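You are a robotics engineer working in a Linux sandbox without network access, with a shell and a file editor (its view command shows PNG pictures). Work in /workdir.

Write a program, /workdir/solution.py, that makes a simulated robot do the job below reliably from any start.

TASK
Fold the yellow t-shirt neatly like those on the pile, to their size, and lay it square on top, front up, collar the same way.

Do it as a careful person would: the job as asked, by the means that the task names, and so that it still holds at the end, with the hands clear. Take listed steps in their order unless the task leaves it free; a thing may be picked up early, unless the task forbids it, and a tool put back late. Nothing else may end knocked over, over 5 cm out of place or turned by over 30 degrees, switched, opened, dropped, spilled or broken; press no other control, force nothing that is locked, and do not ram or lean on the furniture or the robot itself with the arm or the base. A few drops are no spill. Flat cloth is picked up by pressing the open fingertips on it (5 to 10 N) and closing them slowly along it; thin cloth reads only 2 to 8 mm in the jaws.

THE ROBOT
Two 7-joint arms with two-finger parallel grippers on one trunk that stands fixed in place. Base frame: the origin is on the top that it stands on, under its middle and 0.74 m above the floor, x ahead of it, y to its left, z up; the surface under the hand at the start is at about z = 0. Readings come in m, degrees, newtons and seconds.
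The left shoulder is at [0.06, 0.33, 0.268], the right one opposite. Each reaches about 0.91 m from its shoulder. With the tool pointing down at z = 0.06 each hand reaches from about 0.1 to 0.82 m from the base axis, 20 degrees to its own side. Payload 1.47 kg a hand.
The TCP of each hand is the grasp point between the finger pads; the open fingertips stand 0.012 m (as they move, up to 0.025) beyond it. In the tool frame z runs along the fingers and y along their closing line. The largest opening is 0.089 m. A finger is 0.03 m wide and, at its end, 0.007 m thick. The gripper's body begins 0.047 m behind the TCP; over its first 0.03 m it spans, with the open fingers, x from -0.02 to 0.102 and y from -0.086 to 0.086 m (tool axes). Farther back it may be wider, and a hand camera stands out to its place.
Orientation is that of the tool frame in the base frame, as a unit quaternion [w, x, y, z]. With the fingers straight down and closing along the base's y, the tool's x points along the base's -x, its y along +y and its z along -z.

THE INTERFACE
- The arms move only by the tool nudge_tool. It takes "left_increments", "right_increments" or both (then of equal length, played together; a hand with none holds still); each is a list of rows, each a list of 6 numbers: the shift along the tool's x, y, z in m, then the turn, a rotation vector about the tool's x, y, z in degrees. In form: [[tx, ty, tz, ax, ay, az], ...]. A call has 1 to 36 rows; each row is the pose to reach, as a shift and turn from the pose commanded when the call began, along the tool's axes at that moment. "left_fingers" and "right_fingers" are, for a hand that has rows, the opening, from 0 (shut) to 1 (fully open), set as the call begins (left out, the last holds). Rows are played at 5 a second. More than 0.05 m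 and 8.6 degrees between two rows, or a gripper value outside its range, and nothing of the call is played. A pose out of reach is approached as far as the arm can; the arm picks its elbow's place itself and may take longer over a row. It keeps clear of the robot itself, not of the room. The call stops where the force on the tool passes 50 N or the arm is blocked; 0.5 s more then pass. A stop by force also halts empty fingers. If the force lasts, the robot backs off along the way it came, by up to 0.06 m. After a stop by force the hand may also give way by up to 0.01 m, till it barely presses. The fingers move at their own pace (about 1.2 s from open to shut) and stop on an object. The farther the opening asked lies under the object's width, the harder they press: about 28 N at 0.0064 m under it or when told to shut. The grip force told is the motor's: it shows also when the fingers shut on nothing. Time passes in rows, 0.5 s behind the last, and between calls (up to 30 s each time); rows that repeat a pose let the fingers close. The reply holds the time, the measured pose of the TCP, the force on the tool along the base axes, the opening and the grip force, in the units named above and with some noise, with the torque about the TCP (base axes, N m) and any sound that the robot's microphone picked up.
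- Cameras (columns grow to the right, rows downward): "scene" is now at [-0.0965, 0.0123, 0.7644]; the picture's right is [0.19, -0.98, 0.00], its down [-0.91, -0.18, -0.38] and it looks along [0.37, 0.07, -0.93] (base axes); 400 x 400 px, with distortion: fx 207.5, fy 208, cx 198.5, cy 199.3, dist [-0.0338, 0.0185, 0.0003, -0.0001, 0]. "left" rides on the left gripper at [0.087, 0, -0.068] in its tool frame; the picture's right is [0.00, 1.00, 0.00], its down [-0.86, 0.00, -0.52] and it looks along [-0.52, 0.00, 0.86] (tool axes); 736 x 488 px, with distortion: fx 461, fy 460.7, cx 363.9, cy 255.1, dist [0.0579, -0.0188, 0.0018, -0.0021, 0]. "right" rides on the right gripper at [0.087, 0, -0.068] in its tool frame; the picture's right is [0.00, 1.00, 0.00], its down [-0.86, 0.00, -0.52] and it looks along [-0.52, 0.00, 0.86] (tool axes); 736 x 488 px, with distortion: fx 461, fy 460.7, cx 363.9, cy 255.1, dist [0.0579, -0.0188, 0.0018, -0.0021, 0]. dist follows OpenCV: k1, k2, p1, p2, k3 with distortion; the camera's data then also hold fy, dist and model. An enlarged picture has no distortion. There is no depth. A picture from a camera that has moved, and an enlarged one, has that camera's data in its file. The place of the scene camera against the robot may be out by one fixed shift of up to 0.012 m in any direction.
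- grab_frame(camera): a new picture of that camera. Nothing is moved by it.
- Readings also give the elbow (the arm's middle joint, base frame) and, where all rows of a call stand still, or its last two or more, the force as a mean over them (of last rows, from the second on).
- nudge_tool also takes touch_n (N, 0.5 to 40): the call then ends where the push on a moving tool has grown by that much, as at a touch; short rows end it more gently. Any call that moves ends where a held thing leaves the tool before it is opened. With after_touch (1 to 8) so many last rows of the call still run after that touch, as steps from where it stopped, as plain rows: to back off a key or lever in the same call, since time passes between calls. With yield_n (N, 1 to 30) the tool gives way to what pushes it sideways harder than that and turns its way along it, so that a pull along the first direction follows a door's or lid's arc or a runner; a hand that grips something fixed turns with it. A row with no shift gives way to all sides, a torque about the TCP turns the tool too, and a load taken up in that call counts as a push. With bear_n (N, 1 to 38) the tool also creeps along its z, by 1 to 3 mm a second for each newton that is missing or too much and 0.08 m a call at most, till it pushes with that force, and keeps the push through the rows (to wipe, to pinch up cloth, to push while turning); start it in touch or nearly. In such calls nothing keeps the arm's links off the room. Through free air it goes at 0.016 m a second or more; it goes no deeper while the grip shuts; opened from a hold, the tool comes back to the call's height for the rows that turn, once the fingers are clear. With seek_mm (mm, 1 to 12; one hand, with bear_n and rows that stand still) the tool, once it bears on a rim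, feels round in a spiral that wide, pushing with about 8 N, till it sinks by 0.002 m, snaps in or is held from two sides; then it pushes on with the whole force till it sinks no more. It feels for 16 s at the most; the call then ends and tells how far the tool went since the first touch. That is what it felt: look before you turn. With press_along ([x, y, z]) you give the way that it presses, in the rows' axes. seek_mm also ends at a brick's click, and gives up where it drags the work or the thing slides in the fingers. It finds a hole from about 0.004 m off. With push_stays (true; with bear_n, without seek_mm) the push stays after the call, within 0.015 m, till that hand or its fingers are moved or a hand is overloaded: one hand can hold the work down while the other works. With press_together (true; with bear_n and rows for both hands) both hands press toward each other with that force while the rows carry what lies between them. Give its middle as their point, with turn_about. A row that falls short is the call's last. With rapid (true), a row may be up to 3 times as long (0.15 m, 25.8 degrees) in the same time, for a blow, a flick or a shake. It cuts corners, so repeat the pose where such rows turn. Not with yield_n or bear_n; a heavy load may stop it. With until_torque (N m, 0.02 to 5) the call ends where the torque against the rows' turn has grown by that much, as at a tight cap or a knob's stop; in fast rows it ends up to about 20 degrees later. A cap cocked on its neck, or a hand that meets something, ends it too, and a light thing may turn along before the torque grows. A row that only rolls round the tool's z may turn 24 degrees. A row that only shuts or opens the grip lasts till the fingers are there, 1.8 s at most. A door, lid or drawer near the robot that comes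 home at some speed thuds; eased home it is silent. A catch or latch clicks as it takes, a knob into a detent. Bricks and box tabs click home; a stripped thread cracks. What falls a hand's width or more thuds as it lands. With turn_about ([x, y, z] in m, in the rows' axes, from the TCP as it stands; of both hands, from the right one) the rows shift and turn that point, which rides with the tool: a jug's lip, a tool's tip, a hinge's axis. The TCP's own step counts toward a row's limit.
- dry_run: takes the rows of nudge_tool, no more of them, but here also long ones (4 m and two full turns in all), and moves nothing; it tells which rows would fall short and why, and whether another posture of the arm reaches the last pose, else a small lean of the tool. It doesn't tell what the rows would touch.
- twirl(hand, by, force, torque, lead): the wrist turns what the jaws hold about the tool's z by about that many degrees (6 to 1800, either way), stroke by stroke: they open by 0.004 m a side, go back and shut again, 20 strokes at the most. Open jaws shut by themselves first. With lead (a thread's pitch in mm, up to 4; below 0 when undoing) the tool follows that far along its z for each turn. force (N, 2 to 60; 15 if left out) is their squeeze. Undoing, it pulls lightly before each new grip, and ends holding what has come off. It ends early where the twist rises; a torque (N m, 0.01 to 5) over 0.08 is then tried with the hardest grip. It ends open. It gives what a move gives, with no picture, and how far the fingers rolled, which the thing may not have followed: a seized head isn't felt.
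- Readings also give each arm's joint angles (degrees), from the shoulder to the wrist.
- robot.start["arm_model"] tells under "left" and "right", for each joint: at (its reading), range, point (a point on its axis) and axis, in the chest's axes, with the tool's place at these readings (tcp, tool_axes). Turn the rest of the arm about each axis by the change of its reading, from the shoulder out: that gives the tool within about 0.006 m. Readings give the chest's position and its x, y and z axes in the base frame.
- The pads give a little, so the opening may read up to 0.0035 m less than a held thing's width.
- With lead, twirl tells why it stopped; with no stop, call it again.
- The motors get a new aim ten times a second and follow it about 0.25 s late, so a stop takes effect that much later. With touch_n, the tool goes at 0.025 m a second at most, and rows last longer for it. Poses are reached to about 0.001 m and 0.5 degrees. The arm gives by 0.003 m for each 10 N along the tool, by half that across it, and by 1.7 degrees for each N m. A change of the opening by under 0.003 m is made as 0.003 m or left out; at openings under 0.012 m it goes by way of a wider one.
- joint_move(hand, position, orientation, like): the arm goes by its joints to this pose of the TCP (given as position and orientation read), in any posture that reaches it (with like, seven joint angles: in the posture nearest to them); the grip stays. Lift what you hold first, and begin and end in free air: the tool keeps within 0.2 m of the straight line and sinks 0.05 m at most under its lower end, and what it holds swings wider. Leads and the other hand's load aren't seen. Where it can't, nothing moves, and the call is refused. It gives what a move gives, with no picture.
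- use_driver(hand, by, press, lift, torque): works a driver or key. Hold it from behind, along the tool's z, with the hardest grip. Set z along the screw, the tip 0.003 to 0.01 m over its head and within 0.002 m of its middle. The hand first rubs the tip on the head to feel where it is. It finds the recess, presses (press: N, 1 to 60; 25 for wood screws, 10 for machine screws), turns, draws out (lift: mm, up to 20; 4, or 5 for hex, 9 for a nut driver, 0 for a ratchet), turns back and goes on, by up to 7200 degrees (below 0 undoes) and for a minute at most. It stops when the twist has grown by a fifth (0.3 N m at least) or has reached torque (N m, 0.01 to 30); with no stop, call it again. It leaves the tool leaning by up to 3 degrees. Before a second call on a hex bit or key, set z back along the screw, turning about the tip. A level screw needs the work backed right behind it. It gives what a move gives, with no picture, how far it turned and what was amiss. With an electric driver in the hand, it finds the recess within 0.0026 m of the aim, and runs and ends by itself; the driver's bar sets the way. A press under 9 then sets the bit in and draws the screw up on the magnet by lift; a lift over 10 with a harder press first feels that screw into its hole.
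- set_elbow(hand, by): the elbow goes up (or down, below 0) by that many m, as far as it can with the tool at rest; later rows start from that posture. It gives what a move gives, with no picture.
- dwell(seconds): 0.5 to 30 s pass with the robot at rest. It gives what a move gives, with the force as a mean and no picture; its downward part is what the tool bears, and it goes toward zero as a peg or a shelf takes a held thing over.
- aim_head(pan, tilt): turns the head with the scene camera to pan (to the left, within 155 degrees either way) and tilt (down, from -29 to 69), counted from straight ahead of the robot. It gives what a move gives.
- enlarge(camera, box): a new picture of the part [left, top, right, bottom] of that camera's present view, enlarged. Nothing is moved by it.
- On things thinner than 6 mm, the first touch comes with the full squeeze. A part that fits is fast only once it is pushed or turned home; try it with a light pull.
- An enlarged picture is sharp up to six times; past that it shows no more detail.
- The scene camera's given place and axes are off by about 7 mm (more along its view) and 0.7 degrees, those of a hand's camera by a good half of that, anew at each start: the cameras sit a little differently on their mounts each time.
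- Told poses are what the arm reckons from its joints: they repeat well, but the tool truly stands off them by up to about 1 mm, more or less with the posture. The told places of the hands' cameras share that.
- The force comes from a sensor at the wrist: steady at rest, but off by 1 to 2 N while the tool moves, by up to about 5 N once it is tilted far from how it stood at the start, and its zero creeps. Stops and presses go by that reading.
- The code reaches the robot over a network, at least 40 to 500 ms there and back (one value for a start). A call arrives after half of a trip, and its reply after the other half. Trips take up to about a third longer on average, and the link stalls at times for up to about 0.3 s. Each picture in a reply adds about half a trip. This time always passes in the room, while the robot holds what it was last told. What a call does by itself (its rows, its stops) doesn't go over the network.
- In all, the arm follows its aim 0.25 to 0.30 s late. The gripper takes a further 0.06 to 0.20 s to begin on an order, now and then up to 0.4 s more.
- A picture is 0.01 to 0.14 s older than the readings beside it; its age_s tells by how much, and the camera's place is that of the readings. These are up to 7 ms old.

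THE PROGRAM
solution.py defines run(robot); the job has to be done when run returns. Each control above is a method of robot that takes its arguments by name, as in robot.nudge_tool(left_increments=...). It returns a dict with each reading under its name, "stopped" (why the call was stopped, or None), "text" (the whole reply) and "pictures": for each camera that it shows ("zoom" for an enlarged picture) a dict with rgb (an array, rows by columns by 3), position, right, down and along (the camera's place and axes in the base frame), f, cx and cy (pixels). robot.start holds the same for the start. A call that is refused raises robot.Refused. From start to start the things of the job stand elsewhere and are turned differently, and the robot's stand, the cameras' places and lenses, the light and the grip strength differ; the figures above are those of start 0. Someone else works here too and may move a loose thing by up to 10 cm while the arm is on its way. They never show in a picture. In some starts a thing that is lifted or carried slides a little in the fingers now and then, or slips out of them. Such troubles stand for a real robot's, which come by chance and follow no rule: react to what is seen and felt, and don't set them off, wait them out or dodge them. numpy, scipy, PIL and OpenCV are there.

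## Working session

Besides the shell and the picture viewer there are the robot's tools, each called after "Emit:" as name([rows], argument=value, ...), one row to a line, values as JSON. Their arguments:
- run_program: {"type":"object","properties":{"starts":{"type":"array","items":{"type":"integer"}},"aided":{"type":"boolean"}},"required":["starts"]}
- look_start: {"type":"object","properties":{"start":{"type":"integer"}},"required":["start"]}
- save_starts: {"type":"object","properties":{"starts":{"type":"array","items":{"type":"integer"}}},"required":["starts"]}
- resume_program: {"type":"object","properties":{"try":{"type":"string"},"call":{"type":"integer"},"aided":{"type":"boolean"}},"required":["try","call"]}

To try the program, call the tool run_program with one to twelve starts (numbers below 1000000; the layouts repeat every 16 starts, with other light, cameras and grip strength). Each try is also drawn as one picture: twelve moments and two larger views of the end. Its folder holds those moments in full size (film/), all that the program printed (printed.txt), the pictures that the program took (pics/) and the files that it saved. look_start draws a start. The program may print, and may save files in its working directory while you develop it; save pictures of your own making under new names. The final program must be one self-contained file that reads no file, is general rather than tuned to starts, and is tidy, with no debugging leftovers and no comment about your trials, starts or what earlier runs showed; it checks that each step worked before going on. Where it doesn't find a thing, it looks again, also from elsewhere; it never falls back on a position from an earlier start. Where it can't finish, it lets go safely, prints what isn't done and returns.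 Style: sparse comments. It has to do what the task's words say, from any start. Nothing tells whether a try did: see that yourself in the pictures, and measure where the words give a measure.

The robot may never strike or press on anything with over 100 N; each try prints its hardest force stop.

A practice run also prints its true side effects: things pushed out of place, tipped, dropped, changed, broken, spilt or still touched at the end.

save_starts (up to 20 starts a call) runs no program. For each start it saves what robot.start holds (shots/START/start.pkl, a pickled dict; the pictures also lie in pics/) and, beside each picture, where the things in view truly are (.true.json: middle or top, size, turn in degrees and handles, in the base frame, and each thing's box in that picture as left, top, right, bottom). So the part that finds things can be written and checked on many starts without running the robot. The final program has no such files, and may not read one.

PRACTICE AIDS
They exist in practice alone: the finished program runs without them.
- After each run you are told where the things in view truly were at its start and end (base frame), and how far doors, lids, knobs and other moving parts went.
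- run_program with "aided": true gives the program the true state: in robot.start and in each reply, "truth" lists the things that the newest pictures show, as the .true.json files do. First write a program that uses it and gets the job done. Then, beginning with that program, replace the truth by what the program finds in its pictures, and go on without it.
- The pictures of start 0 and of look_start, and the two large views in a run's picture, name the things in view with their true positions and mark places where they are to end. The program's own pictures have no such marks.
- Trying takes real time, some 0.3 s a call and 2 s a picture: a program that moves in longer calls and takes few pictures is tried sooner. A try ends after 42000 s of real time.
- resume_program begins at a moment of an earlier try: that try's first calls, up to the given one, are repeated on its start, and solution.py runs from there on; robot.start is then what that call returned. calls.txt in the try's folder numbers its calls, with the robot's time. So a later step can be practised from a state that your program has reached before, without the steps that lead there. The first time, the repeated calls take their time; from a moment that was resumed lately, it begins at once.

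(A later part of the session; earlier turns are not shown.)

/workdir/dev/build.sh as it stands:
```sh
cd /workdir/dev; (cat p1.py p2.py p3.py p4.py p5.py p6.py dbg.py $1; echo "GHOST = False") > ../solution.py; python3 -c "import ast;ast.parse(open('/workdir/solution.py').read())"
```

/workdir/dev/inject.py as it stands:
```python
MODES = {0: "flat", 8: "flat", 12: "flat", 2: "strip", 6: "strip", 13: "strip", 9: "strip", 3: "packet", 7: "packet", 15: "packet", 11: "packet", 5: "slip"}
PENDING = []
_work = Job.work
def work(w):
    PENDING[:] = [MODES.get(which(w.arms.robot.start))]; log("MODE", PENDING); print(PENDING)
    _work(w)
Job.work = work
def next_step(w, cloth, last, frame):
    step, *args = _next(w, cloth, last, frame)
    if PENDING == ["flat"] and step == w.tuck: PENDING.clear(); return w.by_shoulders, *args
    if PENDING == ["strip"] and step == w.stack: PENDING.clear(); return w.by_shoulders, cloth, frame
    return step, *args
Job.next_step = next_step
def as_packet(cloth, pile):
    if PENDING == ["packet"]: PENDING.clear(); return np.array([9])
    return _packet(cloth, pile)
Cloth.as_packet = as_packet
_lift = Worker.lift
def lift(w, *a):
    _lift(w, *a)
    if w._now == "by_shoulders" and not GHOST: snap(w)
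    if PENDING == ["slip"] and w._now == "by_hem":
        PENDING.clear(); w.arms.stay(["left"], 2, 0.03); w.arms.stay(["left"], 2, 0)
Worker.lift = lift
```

```bash
cd /workdir/dev; cat p3.py
```

```text
CLOTH_TOP, PILE_TOP, PACKET_TOP = 0.008, 0.042, 0.06
LENGTH = 0.435          # of the shirt, from its neck to its hem
HULL = 0.162            # from the neck down to the hull of the printed boat
SAIL_SLANT = 10.0       # the larger sail stands to one side of the mast
# Half of the flat shirt's outline: across from its middle line, and down from its neck.
HALF_SHIRT = np.array([(0.054, 0), (0.13, 0.04), (0.215, 0.085), (0.185, 0.175), (0.157, 0.18), (0.157, LENGTH)])
SHIRT = np.vstack([HALF_SHIRT, HALF_SHIRT[::-1] * (-1, 1)])
STRIP = np.array([(0.054, 0), (0.09, 0.02), (0.09, LENGTH), (-0.09, LENGTH), (-0.09, 0.02), (-0.054, 0)])
SQUARE = np.array([(1, 1), (1, -1), (-1, -1), (-1, 1)])
BOTH = np.array([1, -1])


class Frame:
    """Places on a shirt: across to the left of its collar's direction, and down from its neck."""

    def __init__(self, neck, heading):
        self.neck, self.heading = np.asarray(neck, float), np.asarray(heading, float)
        self.up = unit(heading)
        self.across = left_of(self.up)

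    def __getitem__(self, index):
        return Frame(self.neck[index], self.heading[index])

    def at(self, across, down):
        return self.neck + np.asarray(across)[..., None] * self.across - np.asarray(down)[..., None] * self.up

    def local(self, points):
        return dot(points - self.neck, self.across), dot(self.neck - points, self.up)


class Pile(Frame):
    def __init__(self, neck, heading, width, length):
        super().__init__(neck, heading)
        self.width, self.length = width, length
        self.corners = self.at(SQUARE[:, 0] * width / 2, (1 + SQUARE[:, 1]) * length / 2)


def yellow(colour):
    return (colour[..., 1] < -0.28) & (colour[..., 0] > -0.1)


def blue(colour):
    return (colour[..., 1] > 0.35) & (colour[..., 0] < -0.25) & (colour[..., 1] + 0.35 * colour[..., 0] > 0.2)


def red(colour):
    return colour[..., 0] > 0.4


def white(colour):
    return (colour[..., 1] > 0.05) & (colour[..., 2] > 0.05) & (colour[..., 0] > -0.22)


def bare(colour):
    return np.all(abs(colour - (0, 0, -0.2)) < (0.08, 0.1, 0.45), -1)


def find_boat(grid, colour, mask):
    """The rough frame of a shirt whose print shows, or None."""
    hull = largest(opened(red(colour) & mask, 1))
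    if hull.sum() * grid.cell ** 2 < 4e-4:
        return None
    middle = grid.xy[hull].mean(0)
    sails = opened(white(colour) & mask & (norm(grid.xy - middle) < 0.08), 1)
    if sails.sum() * grid.cell ** 2 < 6e-4:
        return None
    heading = angle(grid.xy[sails].mean(0) - middle) + SAIL_SLANT
    return Frame(middle + HULL * unit(heading), heading)


class Cloth:
    """The yellow shirt as seen from above."""

    def __init__(self, grid, mask, boat=None):
        self.grid, self.mask, self.boat = grid, mask, boat
        self.points = grid.xy[mask]
        self.outline = grid.outline(mask)
        self.centre = self.points.mean(0)
        self.distance = grid.cell * (ndimage.distance_transform_edt(~mask) - ndimage.distance_transform_edt(mask))

    def inward(self, point, reach=0.03):
        way = self.points[norm(self.points - point) < reach].mean(0) - point
        return way / norm(way)

    def farthest(self, way):
        return self.outline[np.argmax(self.outline @ way)]

    def ends(self):
        rim = self.outline[::2]
        return rim[list(np.unravel_index(np.argmax(norm(rim[:, None] - rim)), (len(rim),) * 2))]

    def gaps(self, points):
        """How far the points lie outside the outline; negative inside."""
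        return self.grid.read(self.distance, points)

    def reach(self, starts, way):
        """How far the cloth goes on from each start."""
        steps = np.arange(0, 0.5, 0.001)
        return steps[np.argmax(self.gaps(starts[..., None, :] + steps[:, None] * way) > 0, -1)]

    def edge(self, starts, way, inset=0):
        return starts + (self.reach(starts, way) - inset)[..., None] * way

    def sides(self, frame, downs):
        """How far it reaches to the left and to the right of the frame's middle line."""
        return np.array([self.reach(frame.at(0, downs), side * frame.across) for side in BOTH])

    def fit(self, guess, shape):
        """The frame near the guess in which the shape lies best on the outline."""
        rim = np.concatenate(np.linspace(shape, np.roll(shape, -1, 0), 6, endpoint=False)).T
        fits = [optimize.least_squares(lambda x: self.gaps(Frame(x[:2], x[2]).at(*rim)),
                                       [*(guess.at(0, HULL) + HULL * unit(heading)), heading],
                                       loss="soft_l1", f_scale=0.005, x_scale=(0.01, 0.01, 3))
                for heading in guess.heading + np.array([0, -12, 12])]
        x = min(fits, key=lambda fit: fit.cost).x
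        return Frame(x[:2], x[2])

    def collar(self, frame):
        """The middle between the collar's two tips, as (across, down)."""
        across, down = frame.local(self.outline)
        tips = [np.argmin(np.where(abs(side * across - 0.05) < 0.035, down - 0.2 * side * across, 1)) for side in BOTH]
        return across[tips].mean(), down[tips].mean()

    def squared(self, guess, shape, downs):
        """The frame midway between the sides, with its neck at the collar's end."""
        frame = self.fit(guess, shape)
        left, right = self.sides(frame, downs)
        slope, shift = stats.siegelslopes((left - right) / 2, downs)
        frame = Frame(frame.at(shift, 0), frame.heading - np.degrees(slope))
        return Frame(frame.at(0, self.collar(frame)[1]), frame.heading)

    def off_middle(self, frame):
        return frame.local(self.boat.at(0, HULL))[0] if self.boat else 0.0

    def as_flat(self, guess):
        """Its frame as a spread shirt, and how far it is from lying flat: under 1 is good."""
        downs = np.linspace(0.23, 0.38, 7)
        frame = self.squared(guess, SHIRT, downs)
        lengths = [self.reach(frame.at(0.09 * BOTH, 0.2), way * frame.up) for way in BOTH]
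        flaws = [(self.sides(frame, downs) - 0.157) / 0.028, (lengths[0] - 0.175) / 0.025, (lengths[1] + 0.2 - LENGTH) / 0.03,
                 self.off_middle(frame) / 0.016]
        return frame, np.array([np.max(np.abs(flaw)) for flaw in flaws])

    def as_strip(self, guess, width):
        """Its frame with the sides tucked under, and how far it is from a neat strip: under 1 is good."""
        downs = np.linspace(0.06, 0.39, 12)
        frame = self.squared(guess, STRIP, downs)
        sides = self.sides(frame, downs)
        across, down = frame.local(self.outline)
        flaws = [(sides.sum(0).mean() - width) / 0.035, (abs(across).max() - sides.mean()) / 0.025, (down.max() - LENGTH) / 0.03,
                 self.off_middle(frame) / 0.022]
        return frame, np.abs(flaws)

    def as_packet(self, pile):
        """How far it is from lying neatly on the pile: under 1 is good."""
        across, down = pile.local(self.outline)
        sides = np.median(self.sides(pile, np.linspace(0.05, 0.19, 8)), 1)
        widest = np.array([across.max(), -across.min()])
        misses = [*(sides - pile.width / 2), *(widest - pile.width / 2), *(widest - sides), down.min(), down.max() - pile.length]
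        return np.abs([*np.divide(misses, 0.028), wrap(self.boat.heading - pile.heading) / 20 if self.boat else 9])


class Eyes:
    """Finds the pile and the shirt."""

    def __init__(self, arms, wood):
        self.arms, self.wood = arms, wood
        self.fix = np.zeros(6)
        self.scene = None

    def grab(self):
        return corrected(self.arms.call("grab_frame", camera="scene")["pictures"]["scene"], self.fix)

    def look(self):
        self.scene = self.grab()

    def zoom(self, points):
        uv = project(self.scene, points)
        limit = np.array(self.scene["rgb"].shape[1::-1]) - 1
        half = np.clip(np.ptp(uv, axis=0).max() / 2, 33, limit.min() / 2)
        middle = np.clip((uv.min(0) + uv.max(0)) / 2, half, limit - half)
        box = [int(v) for v in (*(middle - half), *(middle + half))]
        return corrected(self.arms.call("enlarge", camera="scene", box=box)["pictures"]["zoom"], self.fix)

    def colours(self, picture, grid, z):
        return tint(sample(picture, joined(grid.xy, z))) - self.wood

    def patch(self, test, z):
        """The largest patch on the table that passes the test, on a coarse raster."""
        grid = Grid(self.arms.table.mean(0), 0.8, 0.005)
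        return grid, largest(closed(opened(test(self.colours(self.scene, grid, z)) & grid.draw(self.arms.table), 1), 4))

    def close_up(self, test, z):
        """A fine raster round that patch, and its colours."""
        coarse, patch = self.patch(test, z)
        if patch.sum() * coarse.cell ** 2 < 0.008:
            raise Trouble(f"the {test.__name__} shirt is not in sight")
        low, high = coarse.xy[patch].min(0) - 0.04, coarse.xy[patch].max(0) + 0.04
        grid = Grid((low + high) / 2, max(high - low) / 2, 0.0015)
        hull = coarse.outline(cv2.dilate(patch.astype(np.uint8), disc(8)))
        return grid, self.colours(self.zoom(joined(hull, z)), grid, z)

    def moved(self, test, z):
        """Whether a new picture shows the bare table where that patch was."""
        grid, patch = self.patch(test, z)
        return opened(patch & bare(self.colours(self.grab(), grid, z)), 2).sum() * grid.cell ** 2 > 0.0012

    def pile(self):
        grid, colour = self.close_up(blue, PILE_TOP - 0.006)
        top = ndimage.binary_fill_holes(largest(opened(blue(colour), 2)))
        boat = find_boat(grid, colour, cv2.erode(top.astype(np.uint8), disc(10)) > 0)
        if not boat:
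            raise Trouble("the front of the pile's top shirt is hidden")
        rim = grid.outline(top)

        def box(heading):
            across, down = Frame((0, 0), heading).local(rim)
            return np.percentile(across, [4, 96]) + (-0.006, 0.006), np.percentile(down, [0.5, 96]) + (-0.005, 0.005)

        heading = min(boat.heading + np.arange(-15, 15, 0.5), key=lambda h: np.prod(np.ptp(box(h), axis=1)))
        across, down = box(heading)
        return Pile(Frame((0, 0), heading).at(across.mean(), down[0]), wrap(heading), np.ptp(across), np.ptp(down))

    def cloth(self, z):
        grid, colour = self.close_up(yellow, z)
        plain = opened(yellow(colour) & grid.draw(self.arms.table), 1)
        printed = closed(plain, 20) & (red(colour) | blue(colour) | white(colour))
        mask = ndimage.binary_fill_holes(largest(closed(plain | opened(printed, 2), 3)))
        return Cloth(grid, mask, find_boat(grid, colour, mask))

    def carved(self, cloth, hand):
        """Takes away what the hand's camera shows to be bare table, so that raised folds do not widen the outline."""
        rgb = sample(self.arms.call("grab_frame", camera=hand)["pictures"][hand], joined(cloth.grid.xy, 0.004))
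        colour, lit = tint(rgb), rgb.max(-1) > 50
        if (lit & ~cloth.mask).sum() < 1000:
            return cloth
        colour -= np.median(colour[lit & ~cloth.mask], 0)
        table = lit & np.all(abs(colour - (0, 0, -0.25)) < (0.12, 0.2, 0.5), -1)
        table = cv2.erode(largest(opened(table, 2)).astype(np.uint8), disc(2)) > 0
        return Cloth(cloth.grid, largest(opened(cloth.mask & ~table, 2)))


# A line is [x, y, z of the middle between the fingertips, turn, width].
# At a turn of 0 the left hand is straight to the left of the right one.

def line_between(left, right, z):
    return joined((left + right) / 2, z, wrap(angle(left - right) - 90), norm(left - right))


def tips_of(line):
    half = line[..., 4:] / 2 * unit(line[..., 3] + 90)
    return {hand: joined(line[..., :2] + SIDE[hand] * half, line[..., 2]) for hand in HANDS}


def lines_along(frame, facing, width, path):
    """Lines across the frame at each (down, z). With a facing of 1, the left hand is on the frame's left."""
    return [joined(frame.at(0, down), z, wrap(frame.heading + 90 * (facing - 1)), width) for down, z in path]


def within_twist(hand, tips, heading):
    way = azimuth(hand, tips)
    return way + np.clip(heading - way, -MAX_TWIST, MAX_TWIST)


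def poses_on(line, offsets, toes):
    """The hands' poses on a line: turned against it by the offsets, with the fingers leaning inward by the toes."""
    poses = {}
    for (hand, tips), toe in zip(tips_of(line).items(), toes):
        heading = within_twist(hand, tips, offsets[hand] + line[..., 3])
        poses[hand] = joined(tips, heading, *toe * unit(line[..., 3] - 90 * SIDE[hand]).T)
    return poses


def toes_of(poses, turn):
    return np.array([dot(poses[hand][..., 4:], unit(turn - 90 * SIDE[hand])).mean() for hand in HANDS])


def cramp(hand, tips):
    """How much too near the robot the fingertips are for the elbow to stay in front."""
    own, other, post = (norm(tips[..., :2] - at) for at in (BASE[hand], BASE[hand] * (1, -1), 0))
    return (0.02 * over(own - 0.6) + 0.25 * over(0.31 - own) + over(0.27 - own)
            + 0.1 * over(0.32 - other) + over(0.26 - other) + 0.1 * over(0.22 - post))


def grips(table, lines, skew=0):
    """The four ways to pinch at the first line, and what each costs on all lines.

    A way is each hand's heading against the line's turn. With no skew, the jaws close across the line.
    """
    offsets, cost = {}, 0
    for k, line in enumerate(lines):
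        line, poses, down = line[..., None, :], {}, k in (0, len(lines) - 1)
        for (hand, tips), flips in zip(tips_of(line).items(), ([0, 0, 180, 180], [0, 180, 0, 180])):
            if k == 0:
                way = azimuth(hand, tips) - line[..., 3]
                offsets[hand] = way + wrap(90 + skew + np.array(flips) - way)
            heading = offsets[hand] + line[..., 3]
            pose = poses[hand] = upright(hand, tips, within_twist(hand, tips, heading))
            lean, uneven = norm(pose[..., 4:]), abs(dot(pose[..., 4:], left_of(unit(heading))))
            cost = cost + cramp(hand, tips) + 1e-4 * lean + 2e-3 * over(lean - (12 if k == 0 else 30)) + 5e-5 * over(abs(heading - azimuth(hand, tips)) - 130)
            cost = cost + (5e-4 + 1.5e-3 * down) * abs(pose[..., 3] - heading) + 1e-3 * down * uneven
        turn = abs(line[..., 3])
        cost = cost + faults(table, poses, over(0.165 - line[..., 4])).sum(-1) + 2e-4 * over(turn - 60) + 3e-3 * over(turn - 90)
    return offsets, cost


def least_cost(table, *lines, skew=0):
    return grips(table, lines, skew)[1].min(-1)


def crowding(table, pile, points):
    """How far cloth at these points would come too near the table's edge, the pile or the robot."""
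    posts = np.array([BASE["left"], BASE["right"], (0.02, 0)])
    rooms = np.min([inside(table, points), -inside(pile.corners, points) - 0.01,
                    np.minimum(points[..., 0] - 0.04, norm(points[..., None, :] - posts).min(-1) - 0.07)], -1)
    return np.tensordot((2, 4, 2), over(0.012 - rooms), 1) + 0.15 * over(0.05 - rooms.min(0))


def placements(table, pile, footprint, hands):
    """Frames in which the footprint (across, down) fits on the table and the hands end clear of the pile, and their costs."""
    rim = np.concatenate(np.linspace(footprint, np.roll(footprint, -1, 0), 3, endpoint=False))
    points = np.concatenate([rim, (rim[::3] + footprint.mean(0)) / 2, [footprint.mean(0)]])
    x, y, heading = np.mgrid[0.06:0.8:0.02, -0.6:0.61:0.02, -180:180:10].reshape(3, -1)
    frames = Frame(joined(x[:, None], y), heading)
    frames = frames[inside(table, frames.neck) > 0]
    cost = crowding(table, pile, frames[:, None].at(*points.T))
    cost += 4 * over(0.035 + inside(pile.corners, frames[:, None].at(*hands))).max(-1)
    best = np.argsort(cost)[:max(np.sum(cost < 0.02), 2500)]
    return frames[best], cost[best]


class Lay:
    """A way to lay held cloth down: the hands' path as (down, z), and the frames in which it may be run.

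    A frame's neck is where the hands end, and its heading is the way they travel.
    The sequel tells what each frame will cost in the next step.
    """

    def __init__(self, table, path, width, frames, costs, sequel=None, skew=0):
        self.table, self.path, self.width, self.sequel, self.skew = table, path, width, sequel, skew
        self.frames, self.costs = frames, costs

    def best(self, facing, start=None):
        """The cheapest plan with this facing, from a pinch at the start line if there is one."""
        keep = np.flatnonzero(abs(wrap(self.frames.heading + 90 * (facing - 1))) <= 110)[:4000]
        if not len(keep):
            return None
        lines = lines_along(self.frames[keep], facing, self.width, [self.path[k] for k in (0, 2, -1)])
        start = lines[0] if start is None else start
        offsets, cost = grips(self.table, [start, (start + lines[0]) / 2, *lines], self.skew)
        shift = lines[0] - start
        cost = cost + (self.costs[keep] + 0.01 * norm(shift[:, :2]) + 3e-5 * abs(shift[:, 3]))[:, None]
        short = np.argsort(cost.min(-1))[:1200]
        keep, cost = keep[short], cost[short]
        if self.sequel:
            cost = cost + self.sequel(self.frames[keep])[:, None]
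        row, way = np.unravel_index(np.argmin(cost), cost.shape)
        return Plan(cost[row, way], start, {hand: offsets[hand][..., way] for hand in HANDS}, self.frames[keep[row]], facing)

    def plan(self, spots, lead):
        """The best plan to pinch at two spots. The side of them to which lead points goes ahead."""
        starts = [line_between(*ends, 0) for ends in (spots, spots[::-1])]
        plans = [self.best(np.sign(dot(lead, unit(start[3]))), start) for start in starts if abs(start[3]) <= 120]
        if not any(plans):
            raise Trouble("the hands cannot lay the cloth from there")
        return min(filter(None, plans), key=lambda plan: plan.cost)


class Plan:
    """Where the hands pinch and how they are turned, and the frame in which they then lay the cloth."""

    def __init__(self, cost, line, offsets, frame, facing):
        self.cost, self.line, self.offsets, self.frame, self.facing = cost, line, offsets, frame, facing

    def lines(self, width, path):
        return lines_along(self.frame, self.facing, width, path)
```

```bash
cd /workdir/dev; cat p4.py dbg.py
```

```text
class Worker:
    """What the hands do with cloth, whatever the step."""

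    def __init__(self, robot):
        table, wood = find_table(robot.start["pictures"]["scene"])
        self.arms = Arms(robot, table)
        self.eyes = Eyes(self.arms, wood)
        self.pile = None
        self.held = {}
        self.refuge = None

    @property
    def table(self):
        return self.arms.table

    def go(self, goals, **options):
        self.check_arrival(goals, self.arms.move(goals, **options))

    def check_arrival(self, goals, stopped):
        miss = max(norm(self.arms.pose(hand)[:3] - way[-1][:3]) for hand, way in goals.items())
        if miss > 0.02:
            raise Trouble(f"a hand fell short by {miss:.2f} m: {stopped}")

    def travel(self, poses):
        """Moves the empty hands one after the other, first the one that has room."""
        def blocked(hand):
            return faults(self.table, {**self.arms.poses(), hand: poses[hand]})[-1]

        for hand in sorted(poses, key=blocked):
            if norm((self.arms.pose(hand) - poses[hand]) * (1, 1, 1, 1e-3, 1e-3, 1e-3)) > 0.005:
                self.check_arrival({hand: [poses[hand]]}, self.arms.travel(hand, poses[hand]))

    def park(self, opening=None):
        """Takes the hands up and out of the camera's way."""
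        lifted, parked = {}, {}
        for hand, pose in self.arms.poses().items():
            ways = -SIDE[hand] * np.arange(0, 60, 5)
            spots = BASE[hand] + 0.34 * unit(ways)
            best = np.argmax(np.minimum(inside(self.table, spots), 0.15))
            pointing = axes(pose)[2]
            pose[:3] += pointing * over(0.15 - pose[2]) / min(pointing[2], -0.7)
            lifted[hand] = [pose]
            parked[hand] = joined(spots[best], 0.33, np.clip(pose[3], ways[best] - 90, ways[best] + 90), 0, 0)
        self.arms.move(lifted, opening=opening)
        self.travel(parked)

    def set_up(self):
        """Finds the table, and the scene camera's true place from where it sees the fingertips."""
        self.arms.call("aim_head", pan=0, tilt=60)
        self.park(opening=0)
        self.eyes.look()
        eye, middle, sightings = self.eyes.scene["position"][:2], self.table.mean(0), []
        for x, y in ((0.46, 0.28), (0.24, 0.13), (0.42, 0.12)):
            goals = {}
            for hand in HANDS:
                spots = np.linspace((x, SIDE[hand] * y), middle, 20)
                spot = spots[np.argmax(np.minimum(inside(self.table, spots), 0.16))]
                goals[hand] = [joined(spot, 0.14, angle(spot - eye), *(-25 * unit(angle(spot - eye))))]
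            self.arms.move(goals)
            for pose in self.arms.poses().values():
                picture = self.eyes.zoom(pose[None, :3])
                *points, match = find_tips(picture, pose)
                if match > 0.85:
                    sightings.append((picture, *points))
            if len(sightings) >= 4:
                break
        self.eyes.fix = camera_fix(sightings)
        self.park(opening=OPEN)
        self.eyes.look()
        self.arms.table, self.eyes.wood = find_table(self.eyes.scene)

    def look_behind(self, cloth):
        """Looks back at the cloth from its far side with a hand's camera."""
        way = angle(cloth.centre - self.eyes.scene["position"][:2])
        views = [(hand, upright(hand, joined(cloth.centre + 0.12 * unit(way + turn), 0.27), way + turn), turn)
                 for hand in HANDS for turn in (0, -30, 30)]
        hand, pose, _ = min(views, key=lambda v: faults(self.table, {v[0]: v[1]}).sum() + 1e-4 * abs(v[2])
                            + 1e-3 * norm(v[1][4:]) + 0.01 * norm(v[1][:2] - BASE[v[0]]))
        self.travel({hand: pose})
        return self.eyes.carved(cloth, hand)

    def press_and_shut(self, hands, force):
        for _ in range(9):
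            self.arms.stay(hands, 4, bear_n=force)
            if min(self.arms.force(hand)[2] for hand in hands) > 0.6 * force:
                break
        for _ in range(3):
            self.arms.stay(hands, 1, 0, bear_n=force)
            if max(map(self.arms.width, hands)) < 0.01:
                break

    def pinch(self, plan, z, opening, least, force=6, bends=(0, 0), toes=(0, 0), retry=(0, 0)):
        """Presses the open fingertips on the cloth and shuts them, again where they hold less than the least."""
        arms = self.arms
        ways = {}
        for hand, pose in poses_on(plan.line, plan.offsets, toes).items():
            floor = z + PACKET_TOP * (inside(self.pile.corners, pose[:2]) > -0.012)
            hover = np.interp(norm(pose[:2] - BASE[hand]), (0.27, 0.36), (0.22, 0.11))      # a folded arm arrives with its elbow askew
            ways[hand] = joined(pose[:2], floor + np.linspace(hover, 0, 4), pose[3] + bends[HANDS.index(hand)], *pose[4:])
        ways = eased(self.table, ways, {}, level=True)
        low = {hand: way[-1] for hand, way in ways.items()}
        self.travel({hand: way[0] for hand, way in ways.items()})
        self.go({hand: [low[hand]] for hand in HANDS}, opening=opening, level=True, step=0.02)
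        if self.eyes.moved(yellow, CLOTH_TOP):
            raise Trouble("the shirt has moved")
        self.press_and_shut(HANDS, force)
        thin = [hand for hand in HANDS if arms.width(hand) < least]
        if thin:
            arms.stay(thin, 1, opening + 0.005, bear_n=2)
            arms.move({hand: [low[hand] + (0, 0, 0.01, 0, 0, 0), low[hand] + (*retry, 0, 0, 0, 0)] for hand in thin}, step=0.02)
            self.press_and_shut(thin, force + 2)
        self.held = {hand: pose[3] - self.line()[3] for hand, pose in arms.poses().items()}
        self.refuge = self.line()
        self.check_hold()

    def line(self):
        left, right = self.arms.poses().values()
        return line_between(left[:2], right[:2], (left[2] + right[2]) / 2)

    def check_hold(self):
        if any(self.arms.width(hand) < 0.001 for hand in self.held):
            raise Trouble("the cloth is not in the fingers")

    def through(self, lines, toes=(0, 0)):
        """The hands' goals for taking the held cloth through the lines, with the fingers leaning inward by the toes."""
        keys = np.vstack([self.line(), *lines])
        keys = np.concatenate([np.linspace(a, b, 2 + int(abs(b[3] - a[3]) / 6.4))[1:] for a, b in zip(keys, keys[1:])])
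        return poses_on(keys, self.held, toes)

    def carry(self, lines, toes=(0, 0), step=0.035):
        self.go(self.through(lines, toes), step=step, stiff=any(toes))
        self.check_hold()

    def lift(self, toward, line, toes=(0, 0)):
        """Peels the held cloth off the table toward a point, and takes it to the line."""
        now = self.line()
        self.carry([joined(toward, line[2], *now[3:]), joined(line[:4], now[4])], toes)

    def tauten(self, most, step):
        """Draws the hands apart till the cloth pulls on them. Returns their distance."""
        apart = most / 2 * unit(self.line()[3] + 90)
        self.arms.move({hand: [pose + (*(SIDE[hand] * apart), 0, 0, 0, 0)] for hand, pose in self.arms.poses().items()},
                       step=step, touch_n=2.5)
        self.check_hold()
        return self.line()[4]

    def let_go(self, away=(0, 0, 0), opening=0.05):
        self.held = {}
        self.arms.stay(HANDS, 1, opening)
        if np.any(away):
            self.arms.move({hand: [pose + (*away, 0, 0, 0)] for hand, pose in self.arms.poses().items()}, step=0.012)

    def pat(self, offsets, lines):
        """Presses the fingertips lightly on the cloth at each line."""
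        for line in lines:
            now, goals = self.arms.poses(), poses_on(line, offsets, (0, 0))
            self.arms.move({hand: [joined(pose[:2], line[2] + 0.05, *pose[3:]) for pose in (now[hand], goals[hand])] for hand in HANDS})
            self.arms.move({hand: [goal] for hand, goal in goals.items()}, step=0.007, touch_n=10)

    def put_down(self):
        """Lowers what is held where it came from, and takes the hands clear. Returns whether the cloth was in the air."""
        now = self.line()
        aloft = bool(self.held) and now[2] > 0.08
        if aloft:
            self.arms.move(self.through([joined(self.refuge[:2], z, self.refuge[3], now[4]) for z in (now[2], self.refuge[2] + 0.06)]))
        self.let_go()
        self.park()
        return aloft


import time, json, pickle, traceback
_LOG = open("log.txt", "w"); _T0 = time.time(); CALLS = []; DATA = {"looks": [], "calls": CALLS}
np.set_printoptions(precision=3, suppress=True, linewidth=200)
def log(*a):
    print(*a, file=_LOG, flush=True)
def show(arms, tag):
    s = arms.state
    log("%s t=%.1f real=%.0f %s" % (tag, s["time_s"], time.time() - _T0, (s["stopped"] or "")[:130]))
    for h in HANDS:
        p = arms.pose(h)
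        log("   %s %.3f %.3f %.3f h%.0f l(%.0f,%.0f) F%s w%.4f g%.0f q%s sw%.2f ex%.2f" % (h[0], *p, s[h + "_force"], s[h + "_width"], s[h + "_grip_force"], [int(q) for q in s[h + "_joint angles"]], arms.swivel(h), s[h + "_elbow"][0]))
def truth(state):
    return {t["name"].replace("folded ", "").split()[0]: t for t in state.get("truth", [])}
STARTS = {(257,192):0,(288,33):1,(373,3):2,(288,-124):3,(245,-19):4,(357,56):5,(294,-147):6,(196,-92):7,(304,-205):8,(211,-178):9,(281,13):10,(306,-14):11,(267,-53):12,(208,156):13,(288,-153):14,(291,259):15}
def which(state):
    c = truth(state)["yellow"]["centre"]
    return min(STARTS.items(), key=lambda kv: abs(kv[0][0] - c[0] * 1000) + abs(kv[0][1] - c[1] * 1000))[1]
_call, _play = Arms.call, Arms.play
def call(self, name, **args):
    reply = _call(self, name, **args)
    self.n = getattr(self, "n", 0) + 1
    if "truth" in reply and reply["truth"]: self.truth = truth(reply)
    if "left_position" in reply: CALLS.append((name, args, {k: v for k, v in reply.items() if k not in ("pictures", "truth")}))
    if name in ("set_elbow", "joint_move"): show(self, "#%d %s %s" % (self.n, name, args["hand"]))
    if name == "nudge_tool":
        show(self, "#%d %s rows=%d" % (self.n, {k: round(v, 2) for k, v in args.items() if not k.endswith("increments")}, len(args.get("left_increments") or args.get("right_increments"))))
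    return reply
def play(self, paths, opening=None, **options):
    count = len(next(iter(paths.values())))
    f = faults(self.table, {h: paths[h] if h in paths else np.tile(self.pose(h), (count, 1)) for h in HANDS})
    if f.max() > 0.006: log("   FAULTS", f.max(0), {h[0]: p[np.argmax(f.max(1))].round(2).tolist() for h, p in paths.items()})
    out = _play(self, paths, opening, **options)
    for h, p in paths.items():
        e = self.pose(h) - p[-1]
        if "touch_n" not in options and (norm(e[:3]) > 0.005 or norm(e[3:]) > 3): log("   SHORT", h, e, " | ".join(x for x in self.state.get("text", "").split("\n") if not x.startswith(("left_", "right_", "time", "chest", "head", "truth")))[:400])
    return out
Arms.call, Arms.play = call, play
def keep(w, tag, picture=None, cloth=None, **more):
    Y = getattr(w.arms, "truth", {}).get("yellow")
    log("==", tag, "call", w.arms.n, Y, more)
    DATA["looks"].append(dict(tag=tag, picture=picture, truth=getattr(w.arms, "truth", None), fix=w.eyes.fix, wood=w.eyes.wood, table=w.table, scene=w.eyes.scene, outline=None if cloth is None else cloth.outline, **more))
    pickle.dump(DATA, open("data.pkl", "wb"))
_zoom = Eyes.zoom
def zoom(self, points):
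    self.last = _zoom(self, points)
    return self.last
Eyes.zoom = zoom
def snap(w, tag="hang"):
    P = np.array([w.arms.pose(h)[:3] for h in HANDS]); m = P.mean(0)
    pts = np.vstack([joined(m[:2] + 0.2 * SQUARE, 0), P + (0, 0, 0.03)])
    keep(w, tag, w.eyes.zoom(pts))


TAGS = {"spread": "cuffs laid", "by_hem": "hem laid", "by_shoulders": "shoulders laid", "tuck": "strip"}
def see(w, last, frame):
    name = last and last.__name__
    if GHOST and last:
        g = Grid(frame.at(0, 0.2), 0.4, 0.0015)
        shape = {"spread": np.array([(.21, .19), (.15, .435), (-.15, .435), (-.21, .19)]), "tuck": STRIP}.get(name, SHIRT)
        return Cloth(g, g.draw(frame.at(*shape.T)), frame)
    cloth = w.look()
    keep(w, TAGS.get(name, "start"), w.eyes.shirt, cloth, pile=(w.pile.neck, w.pile.heading, w.pile.width, w.pile.length), frame=None if frame is None else (frame.neck, frame.heading))
    if cloth.boat and last: log("FLAWS flat", cloth.as_flat(cloth.boat)[1], "strip", cloth.as_strip(cloth.boat, w.pile.width)[1])
    return cloth
def end(w):
    if GHOST: return
    P = w.pile
    w.eyes.look()
    keep(w, "end", w.eyes.zoom(joined(P.at(0, 0.11) + 0.17 * SQUARE, 0.05)), pile=(P.neck, P.heading, P.width, P.length))
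_plan = Lay.plan
def plan(self, spots, lead):
    t = time.process_time(); p = _plan(self, spots, lead)
    log("PLAN cost %.3f" % p.cost, p.line, {h: int(o) for h, o in p.offsets.items()}, p.frame.neck, p.frame.heading, p.facing, "crowd %.3f" % self.costs[np.argmin(norm(self.frames.neck - p.frame.neck) + abs(self.frames.heading - p.frame.heading))], "cpu %.1f" % (time.process_time() - t))
    return p
Lay.plan = plan
_moved = Eyes.moved
def moved(self, test, z):
    if GHOST: return False
    m = _moved(self, test, z)
    if m: log("MOVED", test.__name__)
    if test is blue:
        P = np.array([self.arms.pose(h)[:3] for h in HANDS]); m0 = P.mean(0)
        DATA["looks"].append(dict(tag="hang stack", picture=self.zoom(np.vstack([joined(m0[:2] + 0.13 * SQUARE, 0.06), P + (0, 0, 0.03)])), truth=getattr(self.arms, "truth", None)))
    return m
Eyes.moved = moved
_cloth = Eyes.cloth
def cloth(self, *a):
    c = _cloth(self, *a); self.shirt = self.last
    return c
Eyes.cloth = cloth
_tauten = Worker.tauten
def tauten(self, most, step):
    a = self.line()[4]; f = self.arms.force("right") - self.arms.force("left")
    b = _tauten(self, most, step)
    log("TAUT from %.3f to %.3f pull %.1f" % (a, b, dot((self.arms.force("right") - self.arms.force("left") - f)[:2], unit(self.line()[3] + 90)) / 2))
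    return b
Worker.tauten = tauten
```

```bash
cd /workdir/dev; cat log.py inject.py > e14.py; bash build.sh e14.py; timeout 400 python3 mock.py e14.py 3 2>&1 | tail -8; ls -la ../solution.py; tail -5 ../solution.py
```

```text
   STEP stack   PLAN cost 0.264 [  0.404  -0.167   0.    -50.197   0.138] {'left': 89, 'right': -90} [0.424 0.262] 23.0 1.0 crowd 0.000 cpu 0.0
   STEP by_shoulders   PLAN cost 0.547 [ 0.254  0.189  0.    23.     0.13 ] {'left': 90, 'right': 89} [ 0.2  -0.02] 130.0 -1.0 crowd 0.004 cpu 1.8
   STEP by_hem   PLAN cost 0.351 [  0.437  -0.302   0.    -50.148   0.172] {'left': 0, 'right': 180} [ 0.44 -0.34] -70.0 1.0 crowd 0.004 cpu 1.7
   STEP tuck   PLAN cost 0.309 [ 0.309 -0.206  0.    20.178  0.372] {'left': -90, 'right': 90} [ 0.32 -0.12] -120.0 -1.0 crowd 0.006 cpu 1.7
   PLAN cost 0.307 [ 0.454 -0.152  0.    20.178  0.374] {'left': -90, 'right': 90} [ 0.44 -0.12] 40.0 1.0 crowd 0.002 cpu 1.7
   STEP stack   PLAN cost 0.264 [  0.404  -0.167   0.    -50.197   0.138] {'left': 89, 'right': -90} [0.424 0.262] 23.0 1.0 crowd 0.000 cpu 0.0
   WORST lean 46 left 72
   LEANS |z0.02 o 0 0 b 0 0 y 0 0|z0.31 o -7 -7 b -3 0 y 0 0|z0.31 o -6 -7 b -33 0 y 0 0|z0.22 o -6 -6 b -26 0 y 0 0|z0.06 o -7 -6 b -7 0 y 0 0|z0.06 o -7 -6 b -7 0 y 0 0
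-rw-r--r-- 1 agent agent 65233 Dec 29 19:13 ../solution.py
    if w._now == "by_shoulders" and not GHOST: snap(w)
    if PENDING == ["slip"] and w._now == "by_hem":
        PENDING.clear(); w.arms.stay(["left"], 2, 0.03); w.arms.stay(["left"], 2, 0)
Worker.lift = lift
GHOST = False
```

Emit:
run_program(starts=[128,136,140,130,134,141,137,131,135,143,139,133], aided=true)

```text
start 128: the program ran to its end; ended at 335 s after 153 calls; force stops 0; side effects: none; picture: runs/019_start128/film.png
truly, at the start (base frame, m): yellow t-shirt middle [0.257, 0.192, 0.031], its own corners (two of the hem, then the upper outer ends) [[0.227, 0.175, 0.008], [0.254, 0.173, 0.001], [0.329, 0.116, 0.001], [0.214, 0.286, 0.002]], the middle of its top edge [0.297, 0.216, 0.002], 21% lying open; folded blue t-shirt middle [0.219, -0.158, 0.031], turned -90.0 degrees; folded green t-shirt middle [0.229, -0.155, 0.01], turned -92.0 degrees
truly, at the end (base frame, m): yellow t-shirt middle [0.198, -0.162, 0.056], its own corners (two of the hem, then the upper outer ends) [[0.261, -0.141, 0.046], [0.249, -0.19, 0.049], [0.249, -0.142, 0.058], [0.255, -0.219, 0.064]], the middle of its top edge [0.319, -0.159, 0.043], 28% lying open; folded blue t-shirt middle [0.219, -0.158, 0.031], turned -90.0 degrees; folded green t-shirt middle [0.229, -0.155, 0.01], turned -92.0 degrees
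['flat']
Not done: the blue shirt is not in sight

start 136: the program ran to its end; ended at 575 s after 276 calls; force stops 0; side effects: none; picture: runs/019_start136/film.png
truly, at the start (base frame, m): yellow t-shirt middle [0.304, -0.205, 0.031], its own corners (two of the hem, then the upper outer ends) [[0.338, -0.199, 0.008], [0.313, -0.188, 0.001], [0.26, -0.111, 0.001], [0.316, -0.308, 0.002]], the middle of its top edge [0.259, -0.216, 0.002], 21% lying open; folded blue t-shirt middle [0.335, 0.12, 0.031], turned 58.0 degrees; folded green t-shirt middle [0.327, 0.118, 0.01], turned 55.0 degrees
truly, at the end (base frame, m): yellow t-shirt middle [0.348, 0.112, 0.053], its own corners (two of the hem, then the upper outer ends) [[0.265, 0.11, 0.051], [0.337, 0.215, 0.05], [0.274, 0.131, 0.059], [0.324, 0.163, 0.047]], the middle of its top edge [0.246, 0.173, 0.043], 31% lying open; folded blue t-shirt middle [0.336, 0.12, 0.031], turned 58.0 degrees; folded green t-shirt middle [0.327, 0.118, 0.01], turned 55.0 degrees
['flat']
tuck did not work: a hand fell short by 0.35 m: None
Not done: the blue shirt is not in sight

start 140: the program ran to its end; ended at 373 s after 173 calls; force stops 0; side effects: none; picture: runs/019_start140/film.png
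truly, at the start (base frame, m): yellow t-shirt middle [0.267, -0.053, 0.031], its own corners (two of the hem, then the upper outer ends) [[0.299, -0.04, 0.008], [0.273, -0.034, 0.001], [0.206, 0.032, 0.001], [0.297, -0.152, 0.002]], the middle of its top edge [0.224, -0.071, 0.002], 21% lying open; folded blue t-shirt middle [0.281, 0.277, 0.031], turned 92.0 degrees; folded green t-shirt middle [0.271, 0.272, 0.01], turned 90.0 degrees
truly, at the end (base frame, m): yellow t-shirt middle [0.293, 0.279, 0.053], its own corners (two of the hem, then the upper outer ends) [[0.216, 0.244, 0.047], [0.225, 0.335, 0.048], [0.23, 0.23, 0.06], [0.221, 0.3, 0.043]], the middle of its top edge [0.173, 0.28, 0.044], 30% lying open; folded blue t-shirt middle [0.281, 0.277, 0.031], turned 92.0 degrees; folded green t-shirt middle [0.271, 0.272, 0.01], turned 90.0 degrees
['flat']
Not done: the blue shirt is not in sight

start 130: the program ran to its end; ended at 429 s after 221 calls; force stops 0; side effects: none; picture: runs/019_start130/film.png
truly, at the start (base frame, m): yellow t-shirt middle [0.373, 0.003, 0.031], its own corners (two of the hem, then the upper outer ends) [[0.407, 0.001, 0.008], [0.386, 0.017, 0.001], [0.353, 0.105, 0.001], [0.358, -0.1, 0.002]], the middle of its top edge [0.326, 0.004, 0.002], 21% lying open; folded blue t-shirt middle [0.302, 0.289, 0.031], turned 74.0 degrees; folded green t-shirt middle [0.293, 0.288, 0.01], turned 71.0 degrees
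truly, at the end (base frame, m): yellow t-shirt middle [0.318, 0.285, 0.054], its own corners (two of the hem, then the upper outer ends) [[0.239, 0.284, 0.053], [0.283, 0.362, 0.045], [0.249, 0.248, 0.069], [0.282, 0.327, 0.047]], the middle of its top edge [0.191, 0.303, 0.043], 29% lying open; folded blue t-shirt middle [0.302, 0.289, 0.031], turned 74.0 degrees; folded green t-shirt middle [0.293, 0.288, 0.01], turned 71.0 degrees
['strip']
Not done: the blue shirt is not in sight

start 134: the program ran to its end; ended at 496 s after 210 calls; force stops 0; side effects: none; picture: runs/019_start134/film.png
truly, at the start (base frame, m): yellow t-shirt middle [0.294, -0.147, 0.031], its own corners (two of the hem, then the upper outer ends) [[0.282, -0.179, 0.008], [0.304, -0.163, 0.001], [0.397, -0.156, 0.001], [0.199, -0.104, 0.002]], the middle of its top edge [0.308, -0.102, 0.002], 21% lying open; folded blue t-shirt middle [0.412, -0.389, 0.031], turned -59.0 degrees; folded green t-shirt middle [0.419, -0.382, 0.01], turned -62.0 degrees
truly, at the end (base frame, m): yellow t-shirt middle [0.399, -0.392, 0.055], its own corners (two of the hem, then the upper outer ends) [[0.432, -0.311, 0.052], [0.462, -0.396, 0.051], [0.432, -0.317, 0.062], [0.445, -0.382, 0.043]], the middle of its top edge [0.508, -0.331, 0.043], 31% lying open; folded blue t-shirt middle [0.412, -0.389, 0.031], turned -59.0 degrees; folded green t-shirt middle [0.419, -0.382, 0.01], turned -62.0 degrees
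['strip']
Not done: the blue shirt is not in sight

start 141: the program ran to its end; ended at 323 s after 163 calls; force stops 0; side effects: none; picture: runs/019_start141/film.png
truly, at the start (base frame, m): yellow t-shirt middle [0.208, 0.156, 0.031], its own corners (two of the hem, then the upper outer ends) [[0.18, 0.137, 0.008], [0.207, 0.137, 0.001], [0.286, 0.086, 0.001], [0.158, 0.246, 0.002]], the middle of its top edge [0.247, 0.183, 0.002], 22% lying open; folded blue t-shirt middle [0.261, -0.158, 0.031], turned -90.0 degrees; folded green t-shirt middle [0.271, -0.154, 0.01], turned -92.0 degrees
truly, at the end (base frame, m): yellow t-shirt middle [0.24, -0.161, 0.047], its own corners (two of the hem, then the upper outer ends) [[0.271, -0.059, 0.008], [0.246, -0.248, 0.043], [0.259, -0.251, 0.028], [0.29, -0.075, 0.045]], the middle of its top edge [0.378, -0.164, 0.043], 38% lying open; folded blue t-shirt middle [0.261, -0.158, 0.031], turned -90.0 degrees; folded green t-shirt middle [0.271, -0.154, 0.01], turned -92.0 degrees
['strip']
Not done: the blue shirt is not in sight

start 137: the program ran to its end; ended at 473 s after 222 calls; force stops 0; side effects: none; picture: runs/019_start137/film.png
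truly, at the start (base frame, m): yellow t-shirt middle [0.211, -0.177, 0.031], its own corners (two of the hem, then the upper outer ends) [[0.243, -0.165, 0.008], [0.217, -0.159, 0.001], [0.15, -0.094, 0.001], [0.242, -0.276, 0.002]], the middle of its top edge [0.168, -0.196, 0.002], 22% lying open; folded blue t-shirt middle [0.233, 0.129, 0.031], turned 78.0 degrees; folded green t-shirt middle [0.223, 0.131, 0.01], turned 76.0 degrees
truly, at the end (base frame, m): yellow t-shirt middle [0.245, 0.127, 0.053], its own corners (two of the hem, then the upper outer ends) [[0.153, 0.063, 0.044], [0.191, 0.228, 0.051], [0.173, 0.101, 0.058], [0.212, 0.178, 0.049]], the middle of its top edge [0.131, 0.148, 0.043], 31% lying open; folded blue t-shirt middle [0.232, 0.13, 0.031], turned 78.0 degrees; folded green t-shirt middle [0.223, 0.131, 0.01], turned 76.0 degrees
['strip']
Not done: the blue shirt is not in sight

start 131: the program ran to its end; ended at 242 s after 130 calls; force stops 0; side effects: none; picture: runs/019_start131/film.png
truly, at the start (base frame, m): yellow t-shirt middle [0.288, -0.124, 0.031], its own corners (two of the hem, then the upper outer ends) [[0.322, -0.119, 0.008], [0.298, -0.108, 0.001], [0.247, -0.029, 0.001], [0.297, -0.228, 0.002]], the middle of its top edge [0.242, -0.133, 0.002], 22% lying open; folded blue t-shirt middle [0.342, 0.227, 0.031], turned 113.0 degrees; folded green t-shirt middle [0.334, 0.22, 0.01], turned 111.0 degrees
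truly, at the end (base frame, m): yellow t-shirt middle [0.356, 0.231, 0.055], its own corners (two of the hem, then the upper outer ends) [[0.319, 0.181, 0.049], [0.299, 0.246, 0.058], [0.314, 0.166, 0.059], [0.296, 0.226, 0.052]], the middle of its top edge [0.243, 0.174, 0.043], 30% lying open; folded blue t-shirt middle [0.342, 0.228, 0.031], turned 113.0 degrees; folded green t-shirt middle [0.334, 0.22, 0.01], turned 111.0 degrees
['packet']
Not done: the blue shirt is not in sight

start 135: the program ran to its end; ended at 221 s after 115 calls; force stops 0; side effects: none; picture: runs/019_start135/film.png
truly, at the start (base frame, m): yellow t-shirt middle [0.196, -0.092, 0.031], its own corners (two of the hem, then the upper outer ends) [[0.176, -0.12, 0.008], [0.201, -0.11, 0.001], [0.293, -0.129, 0.001], [0.116, -0.026, 0.002]], the middle of its top edge [0.222, -0.053, 0.002], 21% lying open; folded blue t-shirt middle [0.377, -0.327, 0.031], turned -27.0 degrees; folded green t-shirt middle [0.376, -0.313, 0.01], turned -29.0 degrees
truly, at the end (base frame, m): yellow t-shirt middle [0.373, -0.346, 0.054], its own corners (two of the hem, then the upper outer ends) [[0.36, -0.254, 0.048], [0.431, -0.277, 0.046], [0.361, -0.296, 0.048], [0.449, -0.336, 0.06]], the middle of its top edge [0.427, -0.245, 0.043], 28% lying open; folded blue t-shirt middle [0.377, -0.327, 0.031], turned -27.0 degrees; folded green t-shirt middle [0.377, -0.313, 0.01], turned -29.0 degrees
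['packet']
Not done: the blue shirt is not in sight

start 143: the program ran to its end; ended at 268 s after 116 calls; force stops 0; side effects: none; picture: runs/019_start143/film.png
truly, at the start (base frame, m): yellow t-shirt middle [0.291, 0.259, 0.031], its own corners (two of the hem, then the upper outer ends) [[0.258, 0.25, 0.008], [0.283, 0.242, 0.001], [0.343, 0.17, 0.001], [0.27, 0.361, 0.002]], the middle of its top edge [0.336, 0.274, 0.002], 22% lying open; folded blue t-shirt middle [0.264, -0.048, 0.031], turned -74.0 degrees; folded green t-shirt middle [0.274, -0.036, 0.01], turned -77.0 degrees
truly, at the end (base frame, m): yellow t-shirt middle [0.244, -0.054, 0.055], its own corners (two of the hem, then the upper outer ends) [[0.277, -0.009, 0.051], [0.323, -0.059, 0.046], [0.27, -0.043, 0.049], [0.315, -0.082, 0.062]], the middle of its top edge [0.369, -0.022, 0.043], 29% lying open; folded blue t-shirt middle [0.264, -0.048, 0.031], turned -74.0 degrees; folded green t-shirt middle [0.274, -0.036, 0.01], turned -77.0 degrees
['packet']
Not done: the blue shirt is not in sight

start 139: the program ran to its end; ended at 541 s after 300 calls; force stops 0; side effects: none; picture: runs/019_start139/film.png
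truly, at the start (base frame, m): yellow t-shirt middle [0.306, -0.014, 0.031], its own corners (two of the hem, then the upper outer ends) [[0.339, -0.012, 0.008], [0.316, 0.002, 0.001], [0.272, 0.084, 0.001], [0.306, -0.118, 0.002]], the middle of its top edge [0.259, -0.019, 0.002], 22% lying open; folded blue t-shirt middle [0.301, 0.326, 0.031], turned 92.0 degrees; folded green t-shirt middle [0.291, 0.321, 0.01], turned 90.0 degrees
truly, at the end (base frame, m): yellow t-shirt middle [0.32, 0.33, 0.055], its own corners (two of the hem, then the upper outer ends) [[0.258, 0.294, 0.049], [0.268, 0.365, 0.054], [0.237, 0.308, 0.055], [0.275, 0.352, 0.047]], the middle of its top edge [0.197, 0.31, 0.043], 29% lying open; folded blue t-shirt middle [0.302, 0.326, 0.031], turned 92.0 degrees; folded green t-shirt middle [0.291, 0.321, 0.01], turned 90.0 degrees
['packet']
The shirt lies folded on the pile.

start 133: the program ran to its end; ended at 577 s after 263 calls; force stops 0; side effects: none; picture: runs/019_start133/film.png
truly, at the start (base frame, m): yellow t-shirt middle [0.357, 0.056, 0.031], its own corners (two of the hem, then the upper outer ends) [[0.39, 0.064, 0.008], [0.366, 0.074, 0.001], [0.31, 0.149, 0.001], [0.373, -0.046, 0.002]], the middle of its top edge [0.312, 0.045, 0.002], 21% lying open; folded blue t-shirt middle [0.325, 0.365, 0.031], turned 119.0 degrees; folded green t-shirt middle [0.319, 0.36, 0.01], turned 117.0 degrees
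truly, at the end (base frame, m): yellow t-shirt middle [0.334, 0.373, 0.053], its own corners (two of the hem, then the upper outer ends) [[0.3, 0.287, 0.049], [0.256, 0.363, 0.047], [0.284, 0.318, 0.043], [0.27, 0.38, 0.062]], the middle of its top edge [0.235, 0.303, 0.043], 31% lying open; folded blue t-shirt middle [0.325, 0.365, 0.031], turned 119.0 degrees; folded green t-shirt middle [0.319, 0.36, 0.01], turned 117.0 degrees
['slip']
by_hem did not work: the cloth is not in the fingers
by_hem did not work: the cloth is not in the fingers
Not done: the blue shirt is not in sight
```

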